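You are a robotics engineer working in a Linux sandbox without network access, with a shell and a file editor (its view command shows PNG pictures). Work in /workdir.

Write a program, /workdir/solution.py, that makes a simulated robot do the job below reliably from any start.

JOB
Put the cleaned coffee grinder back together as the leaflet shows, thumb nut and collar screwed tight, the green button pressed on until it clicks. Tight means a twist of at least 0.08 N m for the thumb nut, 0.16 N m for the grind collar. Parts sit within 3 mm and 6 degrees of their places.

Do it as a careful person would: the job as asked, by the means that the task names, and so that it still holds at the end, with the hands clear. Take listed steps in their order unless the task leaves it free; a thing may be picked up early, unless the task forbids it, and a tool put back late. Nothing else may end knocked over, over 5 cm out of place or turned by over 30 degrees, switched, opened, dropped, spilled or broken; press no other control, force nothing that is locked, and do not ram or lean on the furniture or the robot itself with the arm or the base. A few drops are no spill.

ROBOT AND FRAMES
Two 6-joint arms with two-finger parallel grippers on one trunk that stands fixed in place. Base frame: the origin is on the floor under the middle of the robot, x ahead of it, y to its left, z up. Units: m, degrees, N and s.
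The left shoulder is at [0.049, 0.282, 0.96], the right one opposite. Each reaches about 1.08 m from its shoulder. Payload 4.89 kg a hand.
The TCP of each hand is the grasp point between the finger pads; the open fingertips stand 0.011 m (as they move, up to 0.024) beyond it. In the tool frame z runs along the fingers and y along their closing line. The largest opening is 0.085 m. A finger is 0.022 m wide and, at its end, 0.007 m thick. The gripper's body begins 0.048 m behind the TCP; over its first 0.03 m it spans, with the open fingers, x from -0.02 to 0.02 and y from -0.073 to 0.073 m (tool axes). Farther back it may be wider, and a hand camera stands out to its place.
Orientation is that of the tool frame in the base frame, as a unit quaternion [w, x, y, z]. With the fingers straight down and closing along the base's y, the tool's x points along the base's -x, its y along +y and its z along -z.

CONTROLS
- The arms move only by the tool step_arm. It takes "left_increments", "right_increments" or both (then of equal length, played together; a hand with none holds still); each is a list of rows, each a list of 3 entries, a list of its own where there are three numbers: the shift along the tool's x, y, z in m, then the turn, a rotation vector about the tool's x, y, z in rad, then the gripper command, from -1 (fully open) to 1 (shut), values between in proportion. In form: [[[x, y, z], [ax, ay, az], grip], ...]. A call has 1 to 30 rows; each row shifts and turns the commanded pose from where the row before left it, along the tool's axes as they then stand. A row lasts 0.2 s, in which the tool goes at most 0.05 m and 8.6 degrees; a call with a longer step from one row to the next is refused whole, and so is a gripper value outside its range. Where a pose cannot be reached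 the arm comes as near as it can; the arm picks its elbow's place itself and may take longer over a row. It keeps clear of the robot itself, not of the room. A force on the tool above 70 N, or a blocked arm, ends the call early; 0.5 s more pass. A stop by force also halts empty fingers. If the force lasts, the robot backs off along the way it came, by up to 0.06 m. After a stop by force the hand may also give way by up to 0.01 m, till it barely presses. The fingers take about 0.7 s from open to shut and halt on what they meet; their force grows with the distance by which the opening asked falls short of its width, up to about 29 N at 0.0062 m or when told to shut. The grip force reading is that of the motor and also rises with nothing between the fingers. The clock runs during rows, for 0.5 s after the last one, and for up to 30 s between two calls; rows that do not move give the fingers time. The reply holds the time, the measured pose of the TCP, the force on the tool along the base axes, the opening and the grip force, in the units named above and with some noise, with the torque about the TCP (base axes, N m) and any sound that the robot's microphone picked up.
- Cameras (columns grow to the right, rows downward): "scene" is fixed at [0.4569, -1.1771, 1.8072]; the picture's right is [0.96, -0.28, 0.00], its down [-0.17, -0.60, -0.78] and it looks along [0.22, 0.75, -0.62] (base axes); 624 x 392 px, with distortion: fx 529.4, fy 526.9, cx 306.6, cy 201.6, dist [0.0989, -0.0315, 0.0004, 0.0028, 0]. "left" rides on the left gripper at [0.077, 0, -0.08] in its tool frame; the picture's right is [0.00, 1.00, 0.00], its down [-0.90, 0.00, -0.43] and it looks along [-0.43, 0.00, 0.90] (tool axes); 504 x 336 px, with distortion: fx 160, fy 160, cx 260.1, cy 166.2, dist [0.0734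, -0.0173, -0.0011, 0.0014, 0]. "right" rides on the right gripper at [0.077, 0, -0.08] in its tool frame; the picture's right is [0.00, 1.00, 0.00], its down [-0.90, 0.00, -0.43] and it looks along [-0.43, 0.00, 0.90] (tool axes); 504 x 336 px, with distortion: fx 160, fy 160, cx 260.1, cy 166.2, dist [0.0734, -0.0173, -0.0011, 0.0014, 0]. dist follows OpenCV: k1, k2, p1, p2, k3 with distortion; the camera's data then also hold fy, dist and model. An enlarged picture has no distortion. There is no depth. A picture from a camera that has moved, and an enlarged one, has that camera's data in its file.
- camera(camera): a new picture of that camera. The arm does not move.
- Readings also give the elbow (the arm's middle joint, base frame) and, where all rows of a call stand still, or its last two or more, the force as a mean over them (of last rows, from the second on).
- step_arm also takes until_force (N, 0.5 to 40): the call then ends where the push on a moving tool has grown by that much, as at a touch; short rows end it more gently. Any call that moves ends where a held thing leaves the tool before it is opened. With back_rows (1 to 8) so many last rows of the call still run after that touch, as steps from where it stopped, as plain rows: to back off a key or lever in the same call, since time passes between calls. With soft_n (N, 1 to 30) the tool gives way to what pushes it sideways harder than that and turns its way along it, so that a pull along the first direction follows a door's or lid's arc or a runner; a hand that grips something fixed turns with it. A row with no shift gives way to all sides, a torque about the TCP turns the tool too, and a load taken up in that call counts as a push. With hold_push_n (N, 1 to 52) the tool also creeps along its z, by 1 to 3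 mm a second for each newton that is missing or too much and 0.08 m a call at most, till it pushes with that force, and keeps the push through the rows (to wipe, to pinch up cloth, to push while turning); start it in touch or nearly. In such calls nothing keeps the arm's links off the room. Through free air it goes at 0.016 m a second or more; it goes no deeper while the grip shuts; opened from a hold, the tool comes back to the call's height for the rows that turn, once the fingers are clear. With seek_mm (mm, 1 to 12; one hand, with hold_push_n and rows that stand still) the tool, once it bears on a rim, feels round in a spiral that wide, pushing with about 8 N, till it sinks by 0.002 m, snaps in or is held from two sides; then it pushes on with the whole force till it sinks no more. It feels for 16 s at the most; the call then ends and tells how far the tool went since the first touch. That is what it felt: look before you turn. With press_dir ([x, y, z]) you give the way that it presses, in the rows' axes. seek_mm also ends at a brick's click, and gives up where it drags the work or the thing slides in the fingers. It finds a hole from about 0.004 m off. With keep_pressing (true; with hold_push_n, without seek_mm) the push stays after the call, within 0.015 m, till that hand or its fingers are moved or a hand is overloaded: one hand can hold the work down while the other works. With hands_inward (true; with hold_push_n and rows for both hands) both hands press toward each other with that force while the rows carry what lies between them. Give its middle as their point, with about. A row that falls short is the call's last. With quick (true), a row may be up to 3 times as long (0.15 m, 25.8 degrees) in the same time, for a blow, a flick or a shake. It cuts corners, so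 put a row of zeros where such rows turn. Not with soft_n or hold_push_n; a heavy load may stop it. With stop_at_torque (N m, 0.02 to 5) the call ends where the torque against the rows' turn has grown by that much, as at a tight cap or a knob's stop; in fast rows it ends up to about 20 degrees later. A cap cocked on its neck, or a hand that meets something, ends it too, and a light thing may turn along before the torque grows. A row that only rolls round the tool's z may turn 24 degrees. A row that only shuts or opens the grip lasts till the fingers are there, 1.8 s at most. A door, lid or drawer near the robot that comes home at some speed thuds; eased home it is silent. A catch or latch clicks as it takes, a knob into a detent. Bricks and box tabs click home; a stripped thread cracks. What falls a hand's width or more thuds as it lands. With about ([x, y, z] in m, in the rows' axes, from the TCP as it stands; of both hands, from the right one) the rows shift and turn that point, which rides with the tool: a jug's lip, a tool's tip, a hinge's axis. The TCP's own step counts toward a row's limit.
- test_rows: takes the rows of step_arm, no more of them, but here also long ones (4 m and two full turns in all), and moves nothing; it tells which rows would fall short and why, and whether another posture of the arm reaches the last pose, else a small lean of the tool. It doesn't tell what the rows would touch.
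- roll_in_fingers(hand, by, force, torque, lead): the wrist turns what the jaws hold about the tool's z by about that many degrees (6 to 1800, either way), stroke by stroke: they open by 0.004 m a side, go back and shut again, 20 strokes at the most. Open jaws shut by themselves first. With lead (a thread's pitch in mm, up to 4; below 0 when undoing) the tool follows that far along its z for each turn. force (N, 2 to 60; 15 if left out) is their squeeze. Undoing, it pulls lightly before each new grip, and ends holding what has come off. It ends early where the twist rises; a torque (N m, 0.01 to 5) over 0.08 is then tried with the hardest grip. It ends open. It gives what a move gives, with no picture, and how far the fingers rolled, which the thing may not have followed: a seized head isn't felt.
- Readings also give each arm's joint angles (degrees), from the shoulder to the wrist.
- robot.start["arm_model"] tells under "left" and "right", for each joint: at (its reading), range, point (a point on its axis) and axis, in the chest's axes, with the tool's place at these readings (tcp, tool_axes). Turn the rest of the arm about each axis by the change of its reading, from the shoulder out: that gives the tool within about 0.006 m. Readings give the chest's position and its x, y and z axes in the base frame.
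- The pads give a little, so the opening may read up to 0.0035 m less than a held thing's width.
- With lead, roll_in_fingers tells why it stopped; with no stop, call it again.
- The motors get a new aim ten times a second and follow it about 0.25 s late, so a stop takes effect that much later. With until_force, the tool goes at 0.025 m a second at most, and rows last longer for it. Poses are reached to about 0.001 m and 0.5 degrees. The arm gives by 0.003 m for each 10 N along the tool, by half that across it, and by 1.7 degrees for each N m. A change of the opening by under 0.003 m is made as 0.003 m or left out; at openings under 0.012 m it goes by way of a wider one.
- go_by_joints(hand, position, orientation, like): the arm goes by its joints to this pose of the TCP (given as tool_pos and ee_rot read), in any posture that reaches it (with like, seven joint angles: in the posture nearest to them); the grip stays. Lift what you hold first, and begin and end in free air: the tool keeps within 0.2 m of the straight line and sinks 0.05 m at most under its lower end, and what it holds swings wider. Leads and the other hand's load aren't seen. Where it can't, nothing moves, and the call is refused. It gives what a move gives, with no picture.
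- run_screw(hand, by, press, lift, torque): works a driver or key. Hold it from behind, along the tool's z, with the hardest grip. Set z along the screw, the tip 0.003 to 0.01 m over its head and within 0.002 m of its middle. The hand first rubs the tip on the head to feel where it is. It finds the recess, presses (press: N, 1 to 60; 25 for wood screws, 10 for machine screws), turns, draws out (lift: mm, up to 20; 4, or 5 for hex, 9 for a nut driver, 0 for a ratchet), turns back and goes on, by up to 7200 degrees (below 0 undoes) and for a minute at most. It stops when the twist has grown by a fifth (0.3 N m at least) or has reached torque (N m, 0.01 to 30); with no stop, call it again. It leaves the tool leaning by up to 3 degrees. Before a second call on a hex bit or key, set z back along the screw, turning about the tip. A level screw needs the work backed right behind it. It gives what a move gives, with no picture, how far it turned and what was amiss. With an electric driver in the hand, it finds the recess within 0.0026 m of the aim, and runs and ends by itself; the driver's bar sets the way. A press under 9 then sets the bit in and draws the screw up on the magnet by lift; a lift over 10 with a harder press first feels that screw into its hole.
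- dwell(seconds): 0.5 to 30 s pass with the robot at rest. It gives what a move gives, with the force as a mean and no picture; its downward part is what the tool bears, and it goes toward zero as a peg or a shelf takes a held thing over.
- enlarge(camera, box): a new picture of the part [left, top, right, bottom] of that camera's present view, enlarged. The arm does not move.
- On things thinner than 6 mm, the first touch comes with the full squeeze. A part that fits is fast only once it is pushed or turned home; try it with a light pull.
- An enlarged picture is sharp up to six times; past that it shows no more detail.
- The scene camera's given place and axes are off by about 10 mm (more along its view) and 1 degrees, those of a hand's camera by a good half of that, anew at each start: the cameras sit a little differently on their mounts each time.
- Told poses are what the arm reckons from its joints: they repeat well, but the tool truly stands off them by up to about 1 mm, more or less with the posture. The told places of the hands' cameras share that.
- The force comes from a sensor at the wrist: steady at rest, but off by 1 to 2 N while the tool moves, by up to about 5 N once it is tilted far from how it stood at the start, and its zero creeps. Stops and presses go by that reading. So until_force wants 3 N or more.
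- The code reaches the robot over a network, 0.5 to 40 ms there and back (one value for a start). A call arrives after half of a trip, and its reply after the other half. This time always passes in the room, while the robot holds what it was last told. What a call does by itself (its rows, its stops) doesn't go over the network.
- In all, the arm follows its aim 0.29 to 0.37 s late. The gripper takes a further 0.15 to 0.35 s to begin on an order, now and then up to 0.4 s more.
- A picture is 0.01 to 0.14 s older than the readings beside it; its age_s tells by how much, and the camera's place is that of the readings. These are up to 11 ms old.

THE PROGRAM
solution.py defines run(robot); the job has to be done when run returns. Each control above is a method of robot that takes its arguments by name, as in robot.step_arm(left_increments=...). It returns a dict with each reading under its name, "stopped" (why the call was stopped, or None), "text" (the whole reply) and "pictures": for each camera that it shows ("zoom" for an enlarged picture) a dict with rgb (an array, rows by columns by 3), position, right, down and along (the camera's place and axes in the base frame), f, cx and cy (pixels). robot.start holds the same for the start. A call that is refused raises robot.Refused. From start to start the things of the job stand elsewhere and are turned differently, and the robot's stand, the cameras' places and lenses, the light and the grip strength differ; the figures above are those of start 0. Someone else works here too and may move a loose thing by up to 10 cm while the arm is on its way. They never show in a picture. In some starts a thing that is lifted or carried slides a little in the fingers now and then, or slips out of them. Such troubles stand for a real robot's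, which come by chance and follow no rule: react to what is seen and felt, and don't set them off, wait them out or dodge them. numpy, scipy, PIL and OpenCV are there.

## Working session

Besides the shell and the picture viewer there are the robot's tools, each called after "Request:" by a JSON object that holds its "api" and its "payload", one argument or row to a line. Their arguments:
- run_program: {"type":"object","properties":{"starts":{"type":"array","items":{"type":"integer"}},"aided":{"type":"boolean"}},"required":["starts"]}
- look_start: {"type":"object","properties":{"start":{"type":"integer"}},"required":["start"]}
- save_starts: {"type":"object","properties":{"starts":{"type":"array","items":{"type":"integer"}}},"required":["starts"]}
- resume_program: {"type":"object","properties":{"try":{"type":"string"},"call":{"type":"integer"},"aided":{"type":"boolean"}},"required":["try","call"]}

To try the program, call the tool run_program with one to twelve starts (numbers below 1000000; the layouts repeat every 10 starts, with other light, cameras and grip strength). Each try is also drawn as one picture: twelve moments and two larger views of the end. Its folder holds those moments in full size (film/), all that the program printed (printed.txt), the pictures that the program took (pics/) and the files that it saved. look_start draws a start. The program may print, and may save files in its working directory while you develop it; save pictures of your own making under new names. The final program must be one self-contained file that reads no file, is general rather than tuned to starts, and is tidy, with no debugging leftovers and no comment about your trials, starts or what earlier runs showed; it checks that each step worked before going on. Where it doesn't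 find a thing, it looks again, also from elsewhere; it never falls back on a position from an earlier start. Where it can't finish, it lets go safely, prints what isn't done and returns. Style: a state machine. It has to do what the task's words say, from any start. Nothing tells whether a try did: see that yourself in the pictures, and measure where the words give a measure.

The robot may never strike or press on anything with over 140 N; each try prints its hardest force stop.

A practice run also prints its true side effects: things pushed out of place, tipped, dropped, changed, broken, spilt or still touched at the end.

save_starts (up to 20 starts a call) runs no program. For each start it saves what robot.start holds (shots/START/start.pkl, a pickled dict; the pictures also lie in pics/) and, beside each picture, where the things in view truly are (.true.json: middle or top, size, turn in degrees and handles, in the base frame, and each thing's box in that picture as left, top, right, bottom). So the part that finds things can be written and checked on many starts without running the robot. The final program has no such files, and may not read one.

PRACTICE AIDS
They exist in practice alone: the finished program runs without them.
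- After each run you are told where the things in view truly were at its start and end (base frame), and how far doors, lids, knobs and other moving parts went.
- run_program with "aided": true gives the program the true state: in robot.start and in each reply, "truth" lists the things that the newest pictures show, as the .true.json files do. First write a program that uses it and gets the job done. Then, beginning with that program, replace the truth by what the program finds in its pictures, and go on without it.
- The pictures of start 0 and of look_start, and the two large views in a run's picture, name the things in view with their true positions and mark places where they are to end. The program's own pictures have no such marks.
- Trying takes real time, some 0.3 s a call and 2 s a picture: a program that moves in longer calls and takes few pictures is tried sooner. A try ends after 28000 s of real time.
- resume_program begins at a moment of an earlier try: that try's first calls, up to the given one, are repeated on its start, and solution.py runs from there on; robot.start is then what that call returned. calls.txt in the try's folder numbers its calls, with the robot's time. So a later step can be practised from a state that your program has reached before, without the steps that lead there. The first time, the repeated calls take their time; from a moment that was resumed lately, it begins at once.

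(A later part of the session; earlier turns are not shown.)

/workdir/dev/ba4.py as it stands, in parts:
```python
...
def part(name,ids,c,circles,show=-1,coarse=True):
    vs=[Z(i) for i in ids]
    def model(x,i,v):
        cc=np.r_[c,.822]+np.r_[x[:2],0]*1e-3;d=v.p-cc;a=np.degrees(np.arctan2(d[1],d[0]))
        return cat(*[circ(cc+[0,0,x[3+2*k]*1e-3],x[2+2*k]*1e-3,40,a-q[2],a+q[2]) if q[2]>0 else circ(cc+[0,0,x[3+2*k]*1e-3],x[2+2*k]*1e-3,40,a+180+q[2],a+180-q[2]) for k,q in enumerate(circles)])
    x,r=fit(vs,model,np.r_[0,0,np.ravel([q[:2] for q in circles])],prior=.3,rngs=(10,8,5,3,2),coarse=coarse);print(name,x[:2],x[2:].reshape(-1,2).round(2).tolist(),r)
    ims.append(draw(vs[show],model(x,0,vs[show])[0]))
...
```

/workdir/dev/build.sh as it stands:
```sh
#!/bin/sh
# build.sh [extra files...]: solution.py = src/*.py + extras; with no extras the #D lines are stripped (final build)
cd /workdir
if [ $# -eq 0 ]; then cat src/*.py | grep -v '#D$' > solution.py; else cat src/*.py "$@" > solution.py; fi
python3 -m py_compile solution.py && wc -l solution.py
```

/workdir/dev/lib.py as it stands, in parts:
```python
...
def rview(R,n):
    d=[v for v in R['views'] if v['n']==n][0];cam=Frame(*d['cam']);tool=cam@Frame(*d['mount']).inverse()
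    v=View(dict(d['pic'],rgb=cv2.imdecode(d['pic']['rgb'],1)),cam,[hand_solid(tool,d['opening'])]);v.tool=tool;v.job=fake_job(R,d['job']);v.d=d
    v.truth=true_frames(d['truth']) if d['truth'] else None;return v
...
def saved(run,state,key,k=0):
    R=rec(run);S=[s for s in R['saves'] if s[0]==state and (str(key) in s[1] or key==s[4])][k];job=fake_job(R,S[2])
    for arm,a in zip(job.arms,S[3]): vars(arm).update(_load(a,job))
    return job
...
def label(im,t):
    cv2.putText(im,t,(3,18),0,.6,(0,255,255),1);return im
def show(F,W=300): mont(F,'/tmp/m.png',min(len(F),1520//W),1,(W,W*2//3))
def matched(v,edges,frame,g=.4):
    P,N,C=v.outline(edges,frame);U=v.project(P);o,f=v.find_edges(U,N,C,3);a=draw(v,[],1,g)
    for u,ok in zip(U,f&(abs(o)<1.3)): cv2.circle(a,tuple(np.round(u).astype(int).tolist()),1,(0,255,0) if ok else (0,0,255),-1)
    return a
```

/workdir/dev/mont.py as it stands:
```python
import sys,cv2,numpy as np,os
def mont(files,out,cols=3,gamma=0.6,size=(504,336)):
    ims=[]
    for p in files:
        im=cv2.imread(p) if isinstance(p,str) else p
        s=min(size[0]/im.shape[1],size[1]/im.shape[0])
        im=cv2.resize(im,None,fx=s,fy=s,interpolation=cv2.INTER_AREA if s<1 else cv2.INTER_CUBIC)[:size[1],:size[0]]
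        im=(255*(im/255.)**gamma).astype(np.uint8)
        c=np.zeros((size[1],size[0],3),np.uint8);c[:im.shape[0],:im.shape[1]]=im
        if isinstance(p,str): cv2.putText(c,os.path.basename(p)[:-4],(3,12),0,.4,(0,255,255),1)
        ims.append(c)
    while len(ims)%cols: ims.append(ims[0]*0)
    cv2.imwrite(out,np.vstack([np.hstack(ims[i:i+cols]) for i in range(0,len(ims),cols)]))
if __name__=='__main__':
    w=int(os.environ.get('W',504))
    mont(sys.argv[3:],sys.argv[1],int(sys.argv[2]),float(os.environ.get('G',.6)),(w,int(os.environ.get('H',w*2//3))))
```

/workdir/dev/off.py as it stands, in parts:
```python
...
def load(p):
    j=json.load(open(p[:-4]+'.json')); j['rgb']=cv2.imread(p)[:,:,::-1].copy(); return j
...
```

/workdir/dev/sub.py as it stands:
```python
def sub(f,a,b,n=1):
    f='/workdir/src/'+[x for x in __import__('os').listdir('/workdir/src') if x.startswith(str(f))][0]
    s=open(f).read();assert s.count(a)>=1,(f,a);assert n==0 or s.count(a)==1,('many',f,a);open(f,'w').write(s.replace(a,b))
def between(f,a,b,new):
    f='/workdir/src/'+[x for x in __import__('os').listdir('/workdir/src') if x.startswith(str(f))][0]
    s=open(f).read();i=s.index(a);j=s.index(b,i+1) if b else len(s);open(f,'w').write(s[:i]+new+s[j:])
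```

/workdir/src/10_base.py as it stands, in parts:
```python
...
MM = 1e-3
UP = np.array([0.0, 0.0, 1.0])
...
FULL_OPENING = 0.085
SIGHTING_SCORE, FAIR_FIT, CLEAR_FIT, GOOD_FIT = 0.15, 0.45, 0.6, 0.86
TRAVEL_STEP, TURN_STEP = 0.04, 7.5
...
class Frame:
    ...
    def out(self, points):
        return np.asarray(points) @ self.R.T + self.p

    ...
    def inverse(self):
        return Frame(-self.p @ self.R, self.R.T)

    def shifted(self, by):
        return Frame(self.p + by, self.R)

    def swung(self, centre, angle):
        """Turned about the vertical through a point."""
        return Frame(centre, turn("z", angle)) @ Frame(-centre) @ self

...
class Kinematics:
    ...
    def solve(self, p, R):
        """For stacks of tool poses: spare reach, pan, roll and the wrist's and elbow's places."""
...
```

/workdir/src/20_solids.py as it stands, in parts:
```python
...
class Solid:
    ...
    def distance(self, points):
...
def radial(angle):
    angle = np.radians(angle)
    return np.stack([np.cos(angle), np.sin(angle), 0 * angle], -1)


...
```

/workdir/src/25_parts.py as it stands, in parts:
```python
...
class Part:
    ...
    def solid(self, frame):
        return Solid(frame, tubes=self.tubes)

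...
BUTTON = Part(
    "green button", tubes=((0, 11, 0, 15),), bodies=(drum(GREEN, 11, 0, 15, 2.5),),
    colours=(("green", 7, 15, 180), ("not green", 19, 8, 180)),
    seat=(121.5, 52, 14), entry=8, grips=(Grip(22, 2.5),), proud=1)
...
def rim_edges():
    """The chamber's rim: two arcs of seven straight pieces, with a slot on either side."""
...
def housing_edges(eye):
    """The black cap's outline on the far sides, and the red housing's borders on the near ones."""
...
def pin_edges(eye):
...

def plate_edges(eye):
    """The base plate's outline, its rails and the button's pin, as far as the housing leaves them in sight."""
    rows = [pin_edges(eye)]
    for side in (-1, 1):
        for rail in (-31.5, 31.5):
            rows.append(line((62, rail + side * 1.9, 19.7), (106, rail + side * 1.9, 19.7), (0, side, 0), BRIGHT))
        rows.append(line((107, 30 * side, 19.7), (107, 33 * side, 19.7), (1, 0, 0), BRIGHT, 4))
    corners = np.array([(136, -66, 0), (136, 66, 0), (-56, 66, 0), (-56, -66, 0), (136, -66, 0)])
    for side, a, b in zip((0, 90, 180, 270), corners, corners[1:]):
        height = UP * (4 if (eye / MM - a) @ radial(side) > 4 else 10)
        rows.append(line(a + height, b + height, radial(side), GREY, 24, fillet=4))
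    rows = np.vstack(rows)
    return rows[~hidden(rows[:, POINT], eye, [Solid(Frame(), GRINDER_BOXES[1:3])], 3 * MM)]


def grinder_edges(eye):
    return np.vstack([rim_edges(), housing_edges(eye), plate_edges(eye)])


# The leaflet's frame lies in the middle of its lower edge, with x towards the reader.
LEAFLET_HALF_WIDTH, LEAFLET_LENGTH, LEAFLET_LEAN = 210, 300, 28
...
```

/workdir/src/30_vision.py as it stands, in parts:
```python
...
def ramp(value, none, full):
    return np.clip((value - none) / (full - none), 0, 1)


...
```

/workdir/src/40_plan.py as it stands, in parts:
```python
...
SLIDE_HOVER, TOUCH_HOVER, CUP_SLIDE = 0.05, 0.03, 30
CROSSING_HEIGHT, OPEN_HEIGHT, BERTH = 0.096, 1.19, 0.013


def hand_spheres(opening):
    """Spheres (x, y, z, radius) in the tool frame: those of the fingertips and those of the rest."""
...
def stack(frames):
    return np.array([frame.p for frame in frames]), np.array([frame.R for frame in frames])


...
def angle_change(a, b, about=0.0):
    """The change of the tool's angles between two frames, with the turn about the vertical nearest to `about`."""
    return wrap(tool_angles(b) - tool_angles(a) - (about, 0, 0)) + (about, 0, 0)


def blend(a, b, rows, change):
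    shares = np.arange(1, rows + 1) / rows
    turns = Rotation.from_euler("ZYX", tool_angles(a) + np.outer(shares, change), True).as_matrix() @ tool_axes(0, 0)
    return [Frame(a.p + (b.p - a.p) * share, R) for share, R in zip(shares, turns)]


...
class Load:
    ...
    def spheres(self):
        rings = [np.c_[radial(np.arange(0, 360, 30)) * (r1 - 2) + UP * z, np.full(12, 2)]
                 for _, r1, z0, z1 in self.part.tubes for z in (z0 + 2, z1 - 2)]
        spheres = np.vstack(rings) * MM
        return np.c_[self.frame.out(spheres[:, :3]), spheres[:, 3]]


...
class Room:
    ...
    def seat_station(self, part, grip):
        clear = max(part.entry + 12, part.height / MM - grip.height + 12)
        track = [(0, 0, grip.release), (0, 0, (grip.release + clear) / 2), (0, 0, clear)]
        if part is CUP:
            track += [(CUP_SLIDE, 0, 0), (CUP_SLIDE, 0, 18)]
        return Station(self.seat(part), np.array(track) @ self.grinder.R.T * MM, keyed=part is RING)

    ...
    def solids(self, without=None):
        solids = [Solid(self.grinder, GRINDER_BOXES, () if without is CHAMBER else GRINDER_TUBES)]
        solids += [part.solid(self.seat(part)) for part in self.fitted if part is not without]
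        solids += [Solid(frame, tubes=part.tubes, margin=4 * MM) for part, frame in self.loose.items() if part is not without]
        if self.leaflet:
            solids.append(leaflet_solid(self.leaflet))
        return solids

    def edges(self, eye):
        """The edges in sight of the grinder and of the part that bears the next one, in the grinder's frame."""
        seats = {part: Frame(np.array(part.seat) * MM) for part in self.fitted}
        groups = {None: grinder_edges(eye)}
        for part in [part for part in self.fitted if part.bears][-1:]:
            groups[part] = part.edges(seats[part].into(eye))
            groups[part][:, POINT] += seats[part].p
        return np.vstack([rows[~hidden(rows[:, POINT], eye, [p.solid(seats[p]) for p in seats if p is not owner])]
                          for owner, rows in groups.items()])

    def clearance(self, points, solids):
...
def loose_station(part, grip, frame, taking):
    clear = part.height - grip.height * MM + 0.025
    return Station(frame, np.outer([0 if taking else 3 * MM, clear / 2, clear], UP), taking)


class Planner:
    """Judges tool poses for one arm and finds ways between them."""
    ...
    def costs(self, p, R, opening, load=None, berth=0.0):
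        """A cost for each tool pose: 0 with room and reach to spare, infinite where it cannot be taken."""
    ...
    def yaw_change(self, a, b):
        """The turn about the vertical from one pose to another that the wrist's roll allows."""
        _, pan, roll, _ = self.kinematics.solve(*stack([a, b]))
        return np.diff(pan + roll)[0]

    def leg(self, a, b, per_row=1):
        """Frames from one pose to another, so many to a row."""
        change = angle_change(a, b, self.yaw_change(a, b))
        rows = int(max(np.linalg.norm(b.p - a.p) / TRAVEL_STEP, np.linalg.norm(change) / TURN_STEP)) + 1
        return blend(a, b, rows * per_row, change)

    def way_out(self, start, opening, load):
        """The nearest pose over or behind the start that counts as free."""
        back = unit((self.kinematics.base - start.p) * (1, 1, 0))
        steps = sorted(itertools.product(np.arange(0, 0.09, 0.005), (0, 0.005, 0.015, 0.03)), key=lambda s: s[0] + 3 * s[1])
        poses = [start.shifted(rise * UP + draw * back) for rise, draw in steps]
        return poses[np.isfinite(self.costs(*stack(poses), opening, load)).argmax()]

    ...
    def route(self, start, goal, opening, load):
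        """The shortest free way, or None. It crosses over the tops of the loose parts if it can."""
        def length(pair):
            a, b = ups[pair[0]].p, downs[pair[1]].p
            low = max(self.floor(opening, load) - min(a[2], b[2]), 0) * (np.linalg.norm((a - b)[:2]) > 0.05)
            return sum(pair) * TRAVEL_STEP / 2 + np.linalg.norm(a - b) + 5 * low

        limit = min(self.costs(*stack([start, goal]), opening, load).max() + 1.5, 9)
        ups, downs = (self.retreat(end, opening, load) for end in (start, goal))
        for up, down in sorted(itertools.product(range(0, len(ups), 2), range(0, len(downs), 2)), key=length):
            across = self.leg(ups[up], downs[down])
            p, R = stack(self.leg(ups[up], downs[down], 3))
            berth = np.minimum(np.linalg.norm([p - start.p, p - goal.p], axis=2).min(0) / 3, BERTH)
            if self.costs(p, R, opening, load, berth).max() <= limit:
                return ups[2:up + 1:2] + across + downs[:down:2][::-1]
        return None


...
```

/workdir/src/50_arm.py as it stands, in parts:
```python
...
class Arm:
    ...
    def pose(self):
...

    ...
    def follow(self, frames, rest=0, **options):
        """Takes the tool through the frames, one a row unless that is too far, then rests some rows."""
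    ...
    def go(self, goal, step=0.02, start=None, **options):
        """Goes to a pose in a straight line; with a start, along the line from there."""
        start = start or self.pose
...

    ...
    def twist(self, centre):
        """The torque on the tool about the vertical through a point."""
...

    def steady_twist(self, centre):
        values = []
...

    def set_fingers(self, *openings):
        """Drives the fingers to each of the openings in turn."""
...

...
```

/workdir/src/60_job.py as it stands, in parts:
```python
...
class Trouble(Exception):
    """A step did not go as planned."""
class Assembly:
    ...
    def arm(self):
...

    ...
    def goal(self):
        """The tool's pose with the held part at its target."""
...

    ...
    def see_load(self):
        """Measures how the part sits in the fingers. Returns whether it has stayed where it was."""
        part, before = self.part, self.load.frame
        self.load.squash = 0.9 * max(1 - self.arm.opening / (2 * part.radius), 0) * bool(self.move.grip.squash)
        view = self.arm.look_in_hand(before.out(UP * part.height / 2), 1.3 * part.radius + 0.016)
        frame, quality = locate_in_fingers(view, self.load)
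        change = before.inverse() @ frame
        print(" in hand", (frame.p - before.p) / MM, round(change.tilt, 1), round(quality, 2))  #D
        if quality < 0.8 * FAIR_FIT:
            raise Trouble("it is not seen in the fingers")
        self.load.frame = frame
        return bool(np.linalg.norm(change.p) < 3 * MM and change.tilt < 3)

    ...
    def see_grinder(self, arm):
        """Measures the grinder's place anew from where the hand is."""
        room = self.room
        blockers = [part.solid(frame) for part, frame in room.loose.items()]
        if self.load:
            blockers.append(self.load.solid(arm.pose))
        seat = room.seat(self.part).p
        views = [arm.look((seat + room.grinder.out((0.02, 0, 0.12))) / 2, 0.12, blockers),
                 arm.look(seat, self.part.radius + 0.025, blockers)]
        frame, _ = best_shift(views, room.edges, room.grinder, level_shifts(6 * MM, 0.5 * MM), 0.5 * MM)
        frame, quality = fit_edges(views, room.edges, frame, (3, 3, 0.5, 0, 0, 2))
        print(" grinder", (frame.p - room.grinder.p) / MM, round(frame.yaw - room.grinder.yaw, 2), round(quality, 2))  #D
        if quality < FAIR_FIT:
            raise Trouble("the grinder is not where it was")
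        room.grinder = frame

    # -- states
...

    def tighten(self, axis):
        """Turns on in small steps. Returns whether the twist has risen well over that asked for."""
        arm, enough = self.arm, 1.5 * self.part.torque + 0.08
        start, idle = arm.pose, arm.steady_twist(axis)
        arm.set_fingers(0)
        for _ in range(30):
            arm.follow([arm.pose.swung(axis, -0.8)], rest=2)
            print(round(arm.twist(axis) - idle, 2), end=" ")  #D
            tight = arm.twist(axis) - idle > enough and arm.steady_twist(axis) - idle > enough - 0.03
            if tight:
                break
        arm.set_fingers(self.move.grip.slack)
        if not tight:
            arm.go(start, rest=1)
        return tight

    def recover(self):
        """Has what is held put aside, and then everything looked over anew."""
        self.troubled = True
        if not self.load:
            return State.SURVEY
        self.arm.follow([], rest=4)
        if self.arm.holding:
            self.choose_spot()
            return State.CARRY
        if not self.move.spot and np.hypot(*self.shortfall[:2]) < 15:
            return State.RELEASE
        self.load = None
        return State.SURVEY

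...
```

```bash
cd /workdir && cat dev/lib.py | head -120; cat dev/py
```

```text
import glob,sys,os,pickle,time
exec(''.join(open(f).read() for f in sorted(glob.glob('/workdir/src/*.py'))))
sys.path.insert(0,'/workdir/dev')
from mont import mont
np.set_printoptions(precision=2,suppress=True,linewidth=190)
NOM=Frame(np.array([.077,0,-.08]),Rotation.from_matrix(np.array([[0,1,0],[-.9028,0,-.43],[-.43,0,.9028]]).T).as_matrix())
NAMES={'button':'start button','cup':'grounds cup','paddle':'paddle wheel','cone':'cone burr','nut':'thumb nut','ring':'ring burr','gasket':'gasket','collar':'grind collar','hopper':'bean hopper','guard':'finger guard','lid':'hopper lid'}
def draw(v,P,s=2,g=.6,col=(0,255,0)):
    a=(255*(np.clip(v.image[:,:,::-1],0,255)/255.)**g).astype(np.uint8);a=cv2.resize(a,None,fx=s,fy=s,interpolation=cv2.INTER_CUBIC)
    for u in v.project(P) if len(P) else []: cv2.circle(a,tuple(np.round((np.clip(u,-99,9999)+.5)*s-.5).astype(int).tolist()),1,col,-1)
    return a
def survey(s,tags=('tile',)):
    D,T,S=pickle.load(open(f'/workdir/keep/s{s}.pkl','rb'));M=pickle.load(open('/workdir/keep/mounts.pkl','rb'));V=[]
    for d in D:
        h=d[1]
        if d[0] in tags:
            tool=Frame(np.array(d[3][h+'_tool_pos']),told_camera(d[2]).R@NOM.R.T)
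            v=View(d[2],tool@Frame(*M[s,h]),[hand_solid(tool,.085)]);v.hand=h;v.tag=d[0];V.append(v)
    tr={k:Frame(np.r_[T[n]['centre'][:2],.822],turn('z',T[n]['yaw'])) for k,n in NAMES.items()}
    b=T['grinder body'];R=turn('z',b['yaw']-90);tr['body']=Frame(np.r_[b['centre'][:2],.822]-.04*R[:,0],R)
    b=T['leaflet'];tr['leaflet']=Frame(np.r_[b['centre'][:2],.822],turn('z',b['yaw']-90))
    return V,tr,S
def true_room(s):
    V,tr,S=survey(s,());room=Room(tr['body']);f=f'/workdir/keep/room{s}.pkl'
    if not os.path.exists(f):
        V=survey(s,('full',))[0];L=find_leaflet(V,room.grinder);pickle.dump((L.p,L.R),open(f,'wb'))
    room.leaflet=Frame(*pickle.load(open(f,'rb')));room.wall=Frame(*pickle.load(open(f'/workdir/keep/wall{s}.pkl','rb')))
    room.loose={p:Frame(tr[k].p,tr[k].R@turn('z',90)) for k,p in zip(NAMES,LEAFLET_ORDER)}
    return room,S
exec(open('/workdir/dev/rec.py').read().split("_RESUME = None")[0].split("class _Rec")[0]+"\ndef _load"+open('/workdir/dev/rec.py').read().split("_RESUME = None")[0].split("def _load")[1])
class Obj: pass
def rec(run):
    return pickle.load(open(glob.glob(f'/workdir/runs/{run}*')[0]+'/rec.pkl','rb'))
def fake_job(R,data):
    rb=Obj();rb.start=R['start'];job=Obj();job.robot=rb;job.arms=[Arm(rb,'left'),Arm(rb,'right')];vars(job).update(_load(data,job));return job
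def true_frames(T):
    tr={n:Frame(np.r_[t['centre'][:2],t['foot_top_z'][0]],turn('z',t['yaw'])) for n,t in T.items() if 'foot_top_z' in t}
    if 'start button' in tr: tr['green button']=tr['start button']
    b=T['grinder body'];R=turn('z',b['yaw']-90);tr['body']=Frame(np.r_[b['centre'][:2],.822]-.04*R[:,0],R);return tr
def rview(R,n):
    d=[v for v in R['views'] if v['n']==n][0];cam=Frame(*d['cam']);tool=cam@Frame(*d['mount']).inverse()
    v=View(dict(d['pic'],rgb=cv2.imdecode(d['pic']['rgb'],1)),cam,[hand_solid(tool,d['opening'])]);v.tool=tool;v.job=fake_job(R,d['job']);v.d=d
    v.truth=true_frames(d['truth']) if d['truth'] else None;return v
def overlay(v,edges,frame,s=1,g=.45):
    return draw(v,v.outline(edges,frame)[0],s,g)
def roommap(room,z=(.008,.03,.1),px=.0025,half=.65):
    X=np.arange(1.15,.5,-px);Y=room.grinder.p[1]+np.arange(half,-half,-px);im=np.full((len(X),len(Y),3),255,np.uint8)
    for k,h in enumerate(z):
        P=grid(X,Y,[room.counter+h]);im[(room.clearance(P,room.solids())<0).reshape(len(X),-1)]=200-70*k
    im[(room.inset(P)<0).reshape(len(X),-1)]=(200,200,255);return im
def saved(run,state,key,k=0):
    R=rec(run);S=[s for s in R['saves'] if s[0]==state and (str(key) in s[1] or key==s[4])][k];job=fake_job(R,S[2])
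    for arm,a in zip(job.arms,S[3]): vars(arm).update(_load(a,job))
    return job
def tool_of(r,h): return Frame(np.array(r[h+'_tool_pos']),Rotation.from_quat(np.roll(r[h+'_ee_rot'],-1)).as_matrix())
def trace(run,a,b,name,h):
    for e in rec(run)['log']:
        r=e['reply']
        if a<=e['n']<=b and h+'_tool_pos' in r:
            t=[t for t in r.get('truth') or [] if t['name']==name];T=tool_of(r,h)
            print(e['n'],e['state'][:8],T.p/MM,tool_angles(T).round(),r[h+'_grip_width'],r[h+'_grasp_force'],r[h+'_wrist_force'],*((T.into(t[0]['centre'])/MM,t[0]['tilt'],t[0]['foot_top_z']) if t else ()))
def views_of(pat,state,last=True):
    """yield (run, view) for the last view of each visit of a state"""
    import re
    for d in sorted(glob.glob(f'/workdir/runs/{pat}')):
        R=pickle.load(open(d+'/rec.pkl','rb'));V=R['views']
        for a,b in zip(V,V[1:]+[None]):
            if re.search(state,a['state']) and not (last and b and b['n']==a['n']+1 and b['state']==a['state']):
                v=rview(R,a['n']);v.tag=f"{d.split('start')[-1]}:{a['n']}";yield v
def label(im,t):
    cv2.putText(im,t,(3,18),0,.6,(0,255,255),1);return im
def show(F,W=300): mont(F,'/tmp/m.png',min(len(F),1520//W),1,(W,W*2//3))
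def matched(v,edges,frame,g=.4):
    P,N,C=v.outline(edges,frame);U=v.project(P);o,f=v.find_edges(U,N,C,3);a=draw(v,[],1,g)
    for u,ok in zip(U,f&(abs(o)<1.3)): cv2.circle(a,tuple(np.round(u).astype(int).tolist()),1,(0,255,0) if ok else (0,0,255),-1)
    return a
#!/bin/sh
# run stdin as python with lib imported
cd /workdir/dev; (echo "from lib import *"; cat) > /workdir/dev/_tmp$$.py; python3 _tmp$$.py "$@"; rm _tmp$$.py
```

```bash
cd /workdir && dev/lg 034_start61 '==== gasket' 60; echo ======; grep -n -e ': ' -e '====' runs/034_start60/log.txt | grep -v 'stop: row' | sed 's/  */ /g' | cut -c1-150 | head -70
```

```text
[366] plan ==== gasket left [135. 20. 0.] 36 0.47 None
[366] approach seen gasket [-0.04 -0.74] 0.93
 counter [ 0.33 -0.59 -5.18] [ 1.2 -0.2 0.6]
 width 0.0364 2.6 [ 1.24 -0.06 -0.17] [ 0.83 -1.09 0.02]
[375] carry [376] align grinder [ 0.43 -0.03 0.38] -0.24 0.71
 in hand [-0.03 0.21 3.12] 0.0 0.89
[379] carry [380] align grinder [ 0.08 -0.06 -0.18] 0.26 0.61
 in hand [-0.05 0. 0.09] 0.0 0.91
[385] seat down [-0.59 -0.28 8.06] [ 1.7 -0.5 -0.3]
[386] release [388] check sits [ 0.67 -1.63 3.79] 8.9 0.97 False
 grinder [-0.32 0.25 -0.96] -0.16 0.54
 sits [ 0.33 -1.41 4.73] 8.9 0.97 False
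 truth xy [ 0.06 -2.4 ] z [177. 198.] tilt 9 yaw 57 body [0.789, -0.059] -92.0
 nudge 5.400453957883133 [0.1 0. 0.5]
[398] check sits [ 0.39 -1.27 4.51] 7.6 0.97 False
 grinder [-0.21 0.65 -0.68] 0.17 0.48
 sits [ 0.14 -0.61 5.17] 7.7 0.97 False
 truth xy [ 0.06 -2.4 ] z [177. 197.] tilt 7 yaw 56 body [0.789, -0.059] -92.0
 nudge 3.5777508144674286 [ 0.9 -0.4 0.6]
[408] check sits [-0.13 -0.13 5.14] 7.6 0.97 False
 grinder [-0.08 -0.02 -0.52] -0.18 0.49
 sits [-0.06 -0.19 5.61] 7.6 0.97 False
 truth xy [ 0.02 -1.4 ] z [177. 196.] tilt 7 yaw 56 body [0.789, -0.059] -92.0
 nudge 3.7943532780015943 [1.3 0.1 0.5]
[418] check sits [-0.41 0.07 3.05] 0.0 0.91 False
 grinder [-0.14 0.08 -0.26] 0.23 0.56
 sits [-0.4 0.17 3.45] 0.0 0.9 False
 truth xy [ 0.02 -1.4 ] z [179. 190.] tilt 0 yaw 56 body [0.789, -0.059] -92.0
[423] plan ==== gasket right [-137.31 10. 0. ] 36 3.08 None
[423] approach seen gasket [-0.03 -0.83] 0.98
[427] grasp width 0.0488 35.4 [0.63 0.58 0.72] [-0.26 -0.17 0.24]
 [430] stop: row 7 (right hand): the held thing left the tool
[432] plan ==== gasket right [ -9.81 -10. 0. ] 36 3.27 None
[432] approach seen gasket [0.14 0.12] 0.99
[435] grasp width 0.0492 35.4 [0.31 0.06 0.52] [-0.2 -0.09 0.04]
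 [438] stop: row 8 (right hand): the held thing left the tool
[440] plan ==== gasket right [-144.81 20. 0. ] 36 3.46 None
[440] approach seen gasket [-0.06 -0.5 ] 0.95
[443] grasp width 0.0492 35.7 [1.09 0.5 0.83] [0.19 0.23 0.31]
 [446] stop: row 9 (right hand): the held thing left the tool
[448] plan ==== gasket left [-39.81 -20. -0. ] 36 3.85 None
[448] approach seen gasket [0.25 0.97] 0.98
[452] grasp width 0.0496 35.0 [ 0.77 0.39 -0.18] [ 0.24 -0.21 1.01]
 [455] stop: row 6 (left hand): the held thing left the tool
[457] plan ==== gasket right [-137.31 10. 0. ] 36 4.08 None
[457] approach seen gasket [-0.3 -0.83] 0.98
[461] grasp width 0.0488 35.7 [0.57 0.19 0.78] [0.52 0.08 0.34]
 [464] stop: row 7 (right hand): the held thing left the tool
[466] plan ==== gasket left [177.69 30. 0. ] 36 4.17 None
[466] approach seen gasket [0.29 0.99] 1.0
[470] grasp width 0.0492 35.4 [ 0.26 0.62 -0.23] [-0.53 0.04 -0.26]
 [473] stop: row 8 (left hand): the held thing left the tool
[475] plan ==== gasket right [ -2.31 -10. -0. ] 36 4.27 None
[475] approach seen gasket [ 0.4 -0.91] 0.98
[479] grasp width 0.0492 35.0 [ 0.5 -0.18 0.61] [-0.47 -0.2 0.24]
[482] carry [483] align grinder [ 0.44 -1.33 2.54] -0.07 0.67
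 in hand [ 1.13 -0.41 7.7 ] 0.0 0.91
[486] carry [487] align grinder [-0.12 0.24 0.18] 0.06 0.67
 in hand [ 0.01 0.01 -0.02] 0.0 0.92
[492] seat down [0.07 0.18 7.26] [ 0.9 -0.1 0.4]
======
15:[29] make_room [29] plan ==== green button left [75. 10. -0.] 22 0.35 None
27: [52] >> heard: snap
31:[55] plan ==== grounds cup left [142.5 30. 0. ] 55 7.01 [ 0.72 -0.16 0.82]
36:[68] plan ==== grounds cup right [165. 0. 0.] 55 1.81 None
47:[87] plan ==== paddle wheel left [112.5 10. 0. ] 41 0.08 None
57:[106] plan ==== cone burr left [0. 0. 0.] 26.5 0.02 None
67:[124] plan ==== thumb nut right [-7.5 0. 0. ] 19 0.02 None
75: [139] >> the right tool went since the first touch: [-0.0007, -0.0002, 0.0]
133:[959] plan ==== ring burr left [-40.75 0. 0. ] 42.5 0.07 None
142:[976] plan ==== gasket left [0. 0. 0.] 36 0.02 None
152:[995] plan ==== grind collar left [0. 0. 0.] 60 0.02 None
170:[1050] plan ==== bean hopper right [-7.5 0. 0. ] 4 0.02 None
179:[1066] plan ==== finger guard left [127.5 10. 0. ] 14 0.74 None
187: [1080] >> the left tool went since the first touch: [0.0003, -0.0003, -0.0057]
191:[1083] plan ==== hopper lid right [180. 10. 0.] 21 0.08 None
```

```bash
cd /workdir && sed -n 67,133p runs/034_start60/log.txt | sed 's/  */ /g' | cut -c1-230 | head -40; echo; dev/lg 034_start61 '==== ring' 12;  echo; grep -n -e ': ' -e '====' runs/034_start67/log.txt | grep -v 'stop: row' | sed 's/  */ /g' | cut -c1-150 | head -40
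```

```text
[124] plan ==== thumb nut right [-7.5 0. 0. ] 19 0.02 None
[124] approach seen thumb nut [ 0.2 -0.01] 0.95
[129] grasp width 0.0189 33.5 [-0.62 0.16 0.4 ] [-0. -0.61 0.3 ]
[132] carry [133] align grinder [-0.15 0.51 -0.5 ] -0.05 0.89
 in hand [ 0.2 -0.63 -0.38] 0.0 1.0
[137] seat [138] stop: row 11 (right hand): touch
 down [ 0.22 -0.41 9.69] [-0.2 0.1 0. ]
 [139] stop: row 5 (right hand): it sank and bears again, or is held from two sides
 [139] >> the right tool went since the first touch: [-0.0007, -0.0002, 0.0]
 sought [-0.21 -0.44 7.29] [-1.08 0.58 5.3 ]
[139] release [141] check sits [-0.63 -0.32 1.26] 0.0 0.98 True
 truth xy [ 0.54 -0.17] z [186. 200.] tilt 0 yaw 62 body [0.762, -0.008] 81.0
[142] screw stroke right 25 [43.53 0. 0. ]
 grinder [-0.18 -0.1 0.45] -0.05 0.95
 turned 180 [-0.1 0.2 0.1] 0.03 0.0189
 turned 360 [0.1 0.9 0. ] 0.03 0.0183
 turned 540 [ 0.2 -0.6 0. ] 0.02 0.0183
 turned 720 [ 2.9 -0.2 -0.2] 0.02 0.0183
 turned 900 [-8.4 -1.4 0.3] 0.02 0.018
 turned 1079 [0.3 2.9 0. ] 0.04 0.018
 turned 1259 [-0.3 0. 0. ] 0.04 0.018
 turned 1439 [-0.1 0.1 0.3] 0.03 0.018
 turned 1619 [-0.5 0.5 0.4] 0.03 0.018
 turned 1799 [4.9 2.5 0.1] 0.02 0.018
 turned 1979 [-1.1 -3.9 0.2] 0.02 0.018
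 turned 2159 [-0.4 0.5 0.2] 0.06 0.018
 [198] stop: row 4 (right hand): the torque grew by the amount asked
 turned 2170 [-0.1 -0.1 0.1] -0.12 0.018
0.08 0.06 0.05 0.03 0.05 0.04 0.02 0.01 0.01 0.05 0.07 0.09 0.1 0.08 0.11 0.11 0.12 0.11 0.14 0.13 0.13 0.14 0.12 0.13 0.1 0.12 0.11 0.15 0.13 0.2 [241] stop: row 2 (right hand): the torque grew by the amount asked
 turned 2171 [-0.5 0.8 -0.2] -0.15 0.0189
0.15 0.13 0.14 0.16 0.17 0.15 0.15 0.13 0.11 0.11 0.09 0.08 0.07 0.08 0.07 0.05 0.05 0.04 0.02 0.03 0.03 -0.01 0.02 0.03 0.07 0.09 0.1 0.14 0.16 0.19 [281] stop: row 2 (right hand): the torque grew by the amount asked
 turned 2171 [-0.2 0.1 0.8] -0.12 0.0189
0.15 0.14 0.16 0.2 0.17 0.16 0.15 0.12 0.12 0.1 0.09 0.09 0.1 0.07 0.09 0.08 0.07 0.06 0.05 -0.01 0.04 0.01 0.02 0.05 0.05 0.09 0.1 0.12 0.14 0.19 [324] stop: row 2 (right hand): the torque grew by the amount asked
 turned 2172 [-0.9 0.4 0.4] -0.13 0.0189
0.15 0.14 0.14 0.13 0.17 0.15 0.15 0.14 0.12 0.11 0.1 0.11 0.09 0.08 0.07 0.05 0.05 0.03 0.03 0.0 0.02 0.0 0.01 0.03 0.06 0.09 0.12 0.16 0.16 0.21 [367] stop: row 2 (right hand): the torque grew by the amount asked
 turned 2173 [0.3 0. 0.6] -0.13 0.0189
0.16 0.14 0.15 0.19 0.15 0.16 0.17 0.14 0.13 0.14 0.1 0.12 0.08 0.08 0.06 0.07 0.05 0.05 0.05 0.03 0.03 0.02 0.03 0.04 0.08 0.1 0.15 0.16 0.17 0.21 [410] stop: row 2 (right hand): the torque grew by the amount asked
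 turned 2173 [0. 0.4 0.3] -0.12 0.0189
0.15 0.15 0.18 0.18 0.15 0.16 0.14 0.13 0.13 0.14 0.11 0.08 0.12 0.09 0.09 0.07 0.08 0.04 0.06 0.04 0.02 0.03 0.02 0.03 0.05 0.08 0.1 0.14 0.16 0.17 [450] stop: row 2 (right hand): the torque grew by the amount asked
 turned 2174 [-0.7 1. 0.3] -0.13 0.0189

[348] plan ==== ring burr left [130.12 20. 0. ] 42.5 0.5 None
[348] approach seen ring burr [ 0.05 -1.22] 0.96
[353] grasp width 0.0428 36.8 [ 1.39 0.4 -0.66] [ 0.8 0.34 -0.02]
[356] carry [357] align grinder [-0.13 1.03 0.03] -0.13 0.77
 in hand [ 0.05 -0.71 -0.14] 0.0 0.75
 down [-0.29 0.03 0.55] [ 1.7 -0.4 0. ]
[363] release [365] check sits [-0.4 0.16 0.81] 0.0 0.81 True
 truth xy [-1.01 -0.43] z [158. 184.] tilt 0 yaw -180 body [0.789, -0.059] -92.0
[366] plan ==== gasket left [135. 20. 0.] 36 0.47 None
[366] approach seen gasket [-0.04 -0.74] 0.93
 counter [ 0.33 -0.59 -5.18] [ 1.2 -0.2 0.6]
 width 0.0364 2.6 [ 1.24 -0.06 -0.17] [ 0.83 -1.09 0.02]

15:[29] make_room [29] plan ==== green button right [-97.5 10. 0. ] 22 0.09 None
26: [51] >> heard: snap
30:[54] plan ==== grounds cup left [150. 20. 0.] 55 0.64 None
41:[75] plan ==== paddle wheel right [-120. 20. 0.] 41 0.47 None
52:[94] plan ==== cone burr right [-135. 10. 0.] 26.5 0.1 None
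62:[112] plan ==== thumb nut right [-142.5 10. 0. ] 19 0.12 None
101:[454] plan ==== ring burr right [-85.42 10. -0. ] 42.5 0.5 None
110:[471] plan ==== gasket left [142.5 40. -0. ] 36 2.42 None
120:[491] plan ==== grind collar left [127.5 30. 0. ] 60 1.19 None
141:[570] plan ==== bean hopper right [135. 20. 0.] 4 0.47 None
150:[585] plan ==== finger guard left [0. 0. 0.] 14 5.82 [0.72 0.07 0.82]
155:[599] plan ==== finger guard right [172.5 20. 0. ] 14 1.81 None
164:[617] plan ==== hopper lid right [-150. 20. 0.] 21 0.49 None
```

```bash
cd /workdir && dev/py <<'E'
F=[]
for run,ns in (('034_start68',(63,64,108,109,206,207)),('034_start65',(63,64))):
    R=rec(run)
    for n in ns:
        v=rview(R,n);j=v.job
        v.blockers+= [p.solid(f) for p,f in j.room.loose.items()]+[j.load.solid(v.tool)]
        F.append(label(matched(v,j.room.edges,j.room.grinder),f'{run[-2:]}:{n}'))
show(F,380)
for run,k in (('034_start68',65),('034_start68',163),('034_start65',65),('034_start65',66)):
    j=saved(run,'recover',k);arm=j.move.arm;P=Planner(arm,j.room)
    st=j.room.seat_station(j.part,j.move.grip);goal=(j.target@j.load.frame.inverse()).shifted(st.track[-1])
    print(run,k,P.costs(*stack([arm.pose,goal]),arm.opening,j.load),P.costs(*stack([arm.pose,goal]),arm.opening),(arm.pose.p-goal.p)/MM)
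    for T in (arm.pose,goal):
        S=j.load.spheres();print('  load gap',(j.room.clearance(T.out(S[:,:3]),P.solids)-S[:,3]).min()/MM,[round(float((s.distance(T.out(S[:,:3]))-S[:,3]).min()/MM),1) for s in P.solids[:2]])
        S=hand_spheres(arm.opening)[1];print('  hand gap',(j.room.clearance(T.out(S[:,:3]),P.solids)-S[:,3]).min()/MM, 'spare',arm.kinematics.solve(*stack([T]))[0]/MM)
E
```

```text
034_start68 65 [0.72 0.77] [0.29 0.48] [ 1.08 99.72 -1.22]
  load gap 10.359428086722788 [15.0, 10.4]
  hand gap 72.96209618484941 spare [30.13]
  load gap 11.191697736407626 [11.2, 15.0]
  hand gap 34.0465368346207 spare [27.17]
034_start68 163 [0.85 0.68] [0.85 0.36] [ 0.83 99.8  49.7 ]
  load gap 51.97407792335254 [59.9, 52.0]
  hand gap 62.94339527032751 spare [39.94]
  load gap 10.976612399412655 [11.0, 14.2]
  hand gap 27.88539884121341 spare [36.65]
034_start65 65 [2.03 0.61] [2.03 0.42] [-0.39 69.29 19.18]
  load gap 20.235729030578035 [27.4, 20.2]
  hand gap 21.77123172585311 spare [13.66]
  load gap 11.884056705252613 [11.9, 13.9]
  hand gap 26.667190110826724 spare [32.64]
034_start65 66 [2.02 0.  ] [2.02 0.  ] [ 120.2  -102.61   33.28]
  load gap 20.335729030578023 [27.3, 20.3]
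  hand gap 21.74340528299243 spare [13.72]
  load gap 16.000000000000014 [55.7, 141.3]
  hand gap 28.769974341440115 spare [99.78]
```

View /tmp/m.png

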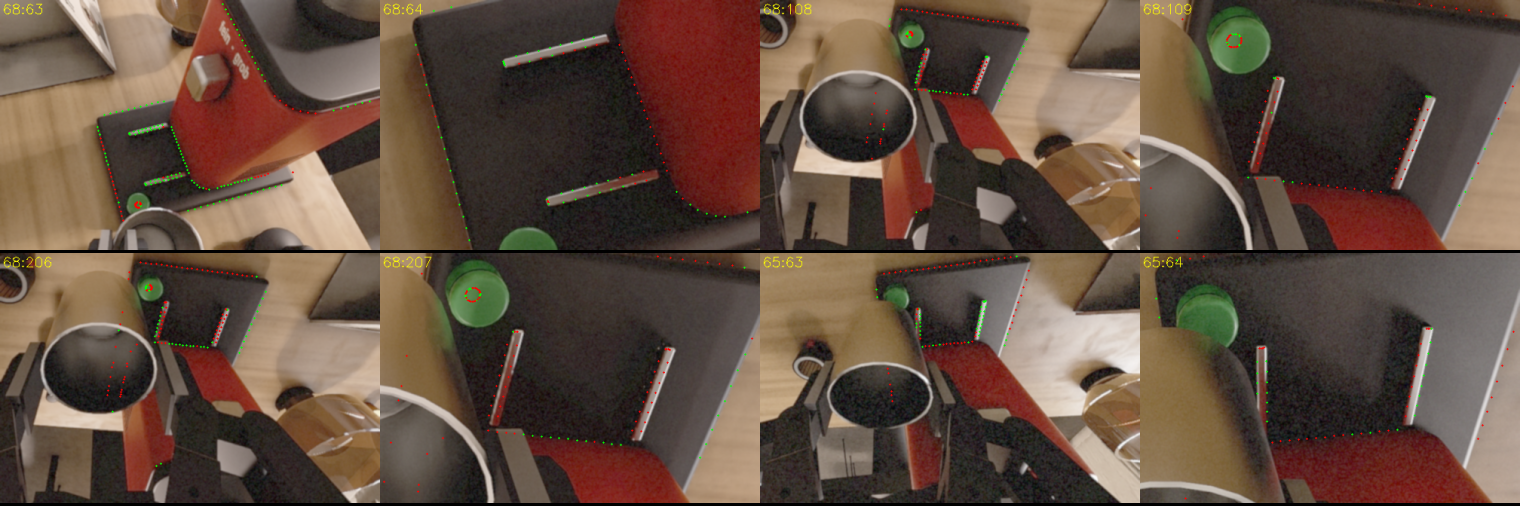

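```bash
cd /workdir && cat dev/sub.py; grep -h '^grinder \[' runs/03[4]*/log.txt runs/029*/log.txt | awk '{print $0}' | sed 's/.*  *\([0-9.]*\) *\].*/\1/' | tr '\n' ' '; echo; sed -n 62,101p runs/034_start67/log.txt | grep -v turned | sed 's/  */ /g' | cut -c1-230 | tail -9; for s in 62 63 64 66 69; do grep -E '^-?[0-9]\.[0-9]+ ' runs/034_start$s/log.txt | cut -c1-200; done
```

```text
def sub(f,a,b,n=1):
    f='/workdir/src/'+[x for x in __import__('os').listdir('/workdir/src') if x.startswith(str(f))][0]
    s=open(f).read();assert s.count(a)>=1,(f,a);assert n==0 or s.count(a)==1,('many',f,a);open(f,'w').write(s.replace(a,b))
def between(f,a,b,new):
    f='/workdir/src/'+[x for x in __import__('os').listdir('/workdir/src') if x.startswith(str(f))][0]
    s=open(f).read();i=s.index(a);j=s.index(b,i+1) if b else len(s);open(f,'w').write(s[:i]+new+s[j:])
822.52  822.01 822.11 821.92 823.18 821.92 822.04 820.91  822.83 823.21 823.03 822.89 822.47 822.33 821.23 821.83 821.88 821.46 822.04 822.05 822.57 821.63 822.45 822.29 822.48 821.05 821.66 822.18 822.38  
 [192] stop: row 14 (right hand): the torque grew by the amount asked
 [240] stop: row 14 (right hand): the torque grew by the amount asked
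 [292] stop: row 14 (right hand): the torque grew by the amount asked
 [336] stop: row 14 (right hand): the torque grew by the amount asked
 [380] stop: row 14 (right hand): the torque grew by the amount asked
 [424] stop: row 14 (right hand): the torque grew by the amount asked
0.11 0.1 0.14 0.13 0.13 0.12 0.13 0.11 0.12 0.11 0.09 0.1 0.14 0.11 0.09 0.11 0.09 0.23 [453] check sits [0.45 0.38 0.82] 0.0 0.96 True
 truth xy [0.54 0.17] z [180. 194.] tilt 0 yaw -93 body [0.818, -0.096] -81.0
[454] plan ==== ring burr right [-85.42 10. -0. ] 42.5 0.5 None
0.17 0.14 0.15 0.13 0.17 0.16 0.15 0.15 0.16 0.25 [237] check  sits [0.3  0.27 0.79] 0.0 0.95 True
0.24 0.26 0.26 0.28 0.29 0.3 0.3 0.32 0.3 0.34 [362] check  sits [-0.7   0.03  0.93] 0.0 0.85 True
0.13 0.15 0.15 0.15 0.15 0.14 0.15 0.16 0.15 0.15 0.3 [201] check  sits [-0.28 -0.07  1.17] 0.0 0.98 True
0.22 0.23 0.25 0.25 0.26 0.28 0.28 0.29 0.29 0.3 0.29 0.3 0.29 0.29 0.47 [313] check  sits [-0.13 -0.22  0.47] 0.0 0.81 True
0.03 0.06 0.06 0.11 0.11 0.15 0.15 0.17 0.1 0.15 0.14 0.12 0.13 0.12 0.14 0.16 0.16 0.22 0.26 0.27 [232] check  sits [0.5  0.38 0.88] 0.0 0.93 True
0.25 0.26 0.26 0.28 0.26 0.28 0.27 0.29 0.28 0.27 0.28 0.27 0.47 [328] check  sits [-0.67  0.19  0.24] 0.0 0.78 True
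0.14 0.15 0.15 0.14 0.16 0.18 0.26 [256] check  sits [ 0.62 -0.26  0.94] 0.0 0.97 True
0.24 0.26 0.27 0.28 0.29 0.3 0.3 0.3 0.29 0.29 0.3 0.28 0.29 0.52 [419] check  sits [-0.12 -0.63  0.44] 0.0 0.79 True
0.14 0.14 0.15 0.14 0.14 0.13 0.15 0.14 0.22 0.26 [262] check  sits [ 0.1  -0.53  1.11] 0.0 0.94 True
0.25 0.26 0.27 0.28 0.3 0.29 0.32 0.3 0.31 0.32 0.3 0.3 0.3 0.55 [357] check  sits [0.26 0.1  0.16] 0.0 0.75 True
```

```bash
cd /workdir && sed -n 80,100p runs/034_start67/log.txt | sed 's/  */ /g' | cut -c1-230
```

```text
 turned 629 [-1.9 -2.1 0. ] 0.06 0.0187
0.05 0.04 0.05 0.05 0.04 0.05 0.05 0.03 0.04 0.03 0.04 0.02 0.01 0.03 0.02 0.02 0.02 0.01 0.01 0.01 0.02 0.03 0.04 0.03 0.03 0.02 0.03 0.03 0.03 -0.0 turned 734 [0. 3.5 1.9] 0.04 0.018
 turned 839 [-0.7 4.3 -0.7] 0.09 0.0184
 [240] stop: row 14 (right hand): the torque grew by the amount asked
 turned 944 [0.7 0.3 0.1] 0.05 0.0184
0.02 0.02 0.04 0.03 0.01 0.04 0.04 0.03 0.02 0.06 0.04 0.03 0.04 0.01 -0.03 -0.01 -0.0 -0.0 -0.02 -0.02 0.01 0.01 -0.01 0.01 0.02 0.02 0.03 0.04 0.05 0.02 turned 1049 [ 1.6 -3.1 0.1] 0.08 0.0187
 turned 1154 [-1.1 4. 0. ] 0.05 0.0187
 turned 1260 [ 2. -2.7 0.6] 0.08 0.0187
 [292] stop: row 14 (right hand): the torque grew by the amount asked
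 turned 1365 [-0.8 -1.5 -0.1] 0.04 0.0187
-0.01 -0.02 -0.0 -0.0 -0.01 -0.02 -0.02 -0.04 -0.02 -0.06 -0.03 -0.04 -0.03 -0.06 -0.02 -0.03 -0.02 -0.0 -0.04 -0.03 -0.01 -0.01 -0.01 -0.01 -0.0 -0.01 -0.01 -0.01 -0.0 -0.0 turned 1469 [ 1.2 -3.6 0.6] 0.1 0.018
 [336] stop: row 14 (right hand): the torque grew by the amount asked
 turned 1575 [-0.1 -0.5 -0.5] 0.06 0.0184
0.0 -0.01 -0.0 -0.02 -0.03 -0.02 -0.01 -0.0 0.02 0.02 0.02 -0.0 0.01 -0.01 -0.01 0.0 0.0 -0.01 0.01 0.0 -0.01 0.0 0.02 -0.02 0.02 0.01 0.01 -0.02 0.0 -0.01 turned 1680 [-1. -2. 0.2] 0.06 0.0187
 [380] stop: row 14 (right hand): the torque grew by the amount asked
 turned 1785 [ 0.3 -2.1 1.1] 0.07 0.0187
0.01 0.02 0.02 0.03 0.04 0.07 0.05 0.05 0.05 0.04 0.05 0.04 0.07 0.06 0.05 0.04 0.04 0.07 0.06 0.07 0.08 0.07 0.06 0.05 0.05 0.03 0.03 0.03 0.02 0.03 turned 1889 [-2.4 -3.5 0. ] 0.07 0.0184
 [424] stop: row 14 (right hand): the torque grew by the amount asked
 turned 1983 [-1.6 -1.7 0. ] -0.02 0.018
0.11 0.1 0.14 0.13 0.13 0.12 0.13 0.11 0.12 0.11 0.09 0.1 0.14 0.11 0.09 0.11 0.09 0.23 [453] check sits [0.45 0.38 0.82] 0.0 0.96 True
 truth xy [0.54 0.17] z [180. 194.] tilt 0 yaw -93 body [0.818, -0.096] -81.0
```

```bash
cd /workdir && cat > /tmp/e.py <<'E'
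import sys;sys.path.insert(0,'/workdir/dev')
from sub import *
between(60,'    def tighten(self, axis):','    def recover(self):','''    def tighten(self, axis):
        """Turns on in small steps, up to a firm stop or till the fingers slip. Returns whether the part is tight."""
        arm, snug = self.arm, 1.5 * self.part.torque
        start, idle, twists, firm = arm.pose, arm.steady_twist(axis), [0], False
        arm.set_fingers(0)
        while not firm and len(twists) < (55 if max(twists) > 0.85 * snug else 20):
            arm.follow([arm.pose.swung(axis, -0.8)], rest=2)
            twists.append(arm.twist(axis) - idle)
            print(round(twists[-1], 2), end=" ")  #D
            firm = twists[-1] > snug + 0.08 and arm.steady_twist(axis) - idle > snug + 0.05
        arm.set_fingers(self.move.grip.slack)
        arm.go(start, rest=1)
        return firm or sorted(twists)[-10] > snug

''')
sub(60,'''        if quality < FAIR_FIT:
            raise Trouble("the grinder is not where it was")
        room.grinder = frame
''','''        shift = frame.p - room.grinder.p
        if quality < (POOR_FIT if np.linalg.norm(shift) < 2 * MM else FAIR_FIT):
            raise Trouble("the grinder is not where it was")
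        room.grinder = frame.shifted(-shift * UP * ramp(quality, GOOD_FIT, CLEAR_FIT))
''')
sub(60,'quality < 0.8 * FAIR_FIT','quality < POOR_FIT')
sub(10,'SIGHTING_SCORE, FAIR_FIT, CLEAR_FIT, GOOD_FIT = 0.15, 0.45, 0.6, 0.86','SIGHTING_SCORE, POOR_FIT, FAIR_FIT, CLEAR_FIT, GOOD_FIT = 0.15, 0.33, 0.45, 0.6, 0.86')
sub(25,'''    """The base plate's outline, its rails and the button's pin, as far as the housing leaves them in sight."""
    rows = [pin_edges(eye)]
''','''    """The base plate's outline, its rails and the button's pin, as far as the housing leaves them in sight."""
    rows = [pin_edges(eye)] if bare_pin else []
''')
sub(25,'def plate_edges(eye):','def plate_edges(eye, bare_pin):')
sub(25,'''def grinder_edges(eye):
    return np.vstack([rim_edges(), housing_edges(eye), plate_edges(eye)])


''','')
sub(40,'groups = {None: grinder_edges(eye)}','groups = {None: np.vstack([rim_edges(), housing_edges(eye), plate_edges(eye, BUTTON not in seats)])}')
between(40,'    def leg(self, a, b, per_row=1):','    def way_out','''    def leg(self, a, b, bow, per_row=1):
        """Frames from one pose to another, so many to a row, on a way whose middle is shifted by the bow."""
        change = angle_change(a, b, self.yaw_change(a, b))
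        length = np.linalg.norm(b.p - a.p) + np.linalg.norm(bow)
        count = per_row * int(max(length / TRAVEL_STEP, np.linalg.norm(change) / TURN_STEP, 3 * bow.any()) + 1)
        return [frame.shifted(4 * i * (count - i) / count ** 2 * bow) for i, frame in enumerate(blend(a, b, count, change), 1)]

''')
between(40,'        for up, down in sorted(itertools.product(range(0, len(ups), 2)','            berth = np.minimum','''        pairs = sorted(itertools.product(range(0, len(ups), 2), range(0, len(downs), 2)), key=length)
        for bow, (up, down) in itertools.product(BOWS, pairs):
            across = self.leg(ups[up], downs[down], bow)
            p, R = stack(self.leg(ups[up], downs[down], bow, 3))
''')
sub(40,'CROSSING_HEIGHT, OPEN_HEIGHT, BERTH = 0.096, 1.19, 0.013\n','CROSSING_HEIGHT, OPEN_HEIGHT, BERTH = 0.096, 1.19, 0.013\nBOWS = np.vstack([0 * UP] + [out * radial(np.arange(0, 360, 45)) for out in (0.025, 0.06, 0.12)])\n')
E
python3 /tmp/e.py; grep -n 'grinder_edges\|\.leg(' src/* dev/*.py | cut -c1-150; dev/py <<'E'
for run,k in (('034_start68',65),('034_start68',163),('034_start65',65),('034_start65',66)):
    j=saved(run,'recover',k);arm=j.move.arm;P=Planner(arm,j.room)
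    st=loose_station(j.part,j.move.grip,j.move.spot,False) if j.move.spot else j.room.seat_station(j.part,j.move.grip);goal=(j.target@j.load.frame.inverse()).shifted(st.track[-1])
    t=time.time();w=P.route(arm.pose,goal,arm.opening,j.load);print(run,k,time.time()-t,w and (np.array([f.p for f in w])-goal.p).round(3).tolist())
E
```

```text
src/40_plan.py:285:            across = self.leg(ups[up], downs[down], bow)
src/40_plan.py:286:            p, R = stack(self.leg(ups[up], downs[down], bow, 3))
dev/t_fg.py:2:def fg(views,near,edges=grinder_edges):
034_start68 65 0.3844180107116699 [[-0.014, 0.103, 0.035], [-0.029, 0.105, 0.072], [-0.044, 0.108, 0.109], [-0.019, 0.087, 0.087], [-0.002, 0.065, 0.065], [0.007, 0.043, 0.043], [0.007, 0.022, 0.022], [0.0, 0.0, 0.0]]
034_start68 163 0.22747254371643066 [[-0.009, 0.102, 0.088], [0.009, 0.081, 0.071], [0.018, 0.061, 0.053], [0.02, 0.041, 0.035], [0.014, 0.02, 0.018], [0.0, 0.0, 0.0]]
034_start65 65 0.1847536563873291 [[-0.015, 0.065, 0.056], [0.002, 0.036, 0.042], [0.01, 0.015, 0.028], [0.01, 0.003, 0.014], [0.0, 0.0, 0.0]]
034_start65 66 0.34634828567504883 [[0.141, -0.092, 0.016], [0.127, -0.076, 0.033], [0.11, -0.061, 0.05], [0.089, -0.046, 0.068], [0.063, -0.031, 0.085], [0.034, -0.015, 0.103], [0.0, 0.0, 0.12], [0.0, 0.0, 0.08], [0.0, 0.0, 0.04], [0.0, 0.0, 0.0]]
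```

```bash
cd /workdir
dev/build.sh dev/rec.py && cp -r src keep/v035
```

```text
1943 solution.py
```

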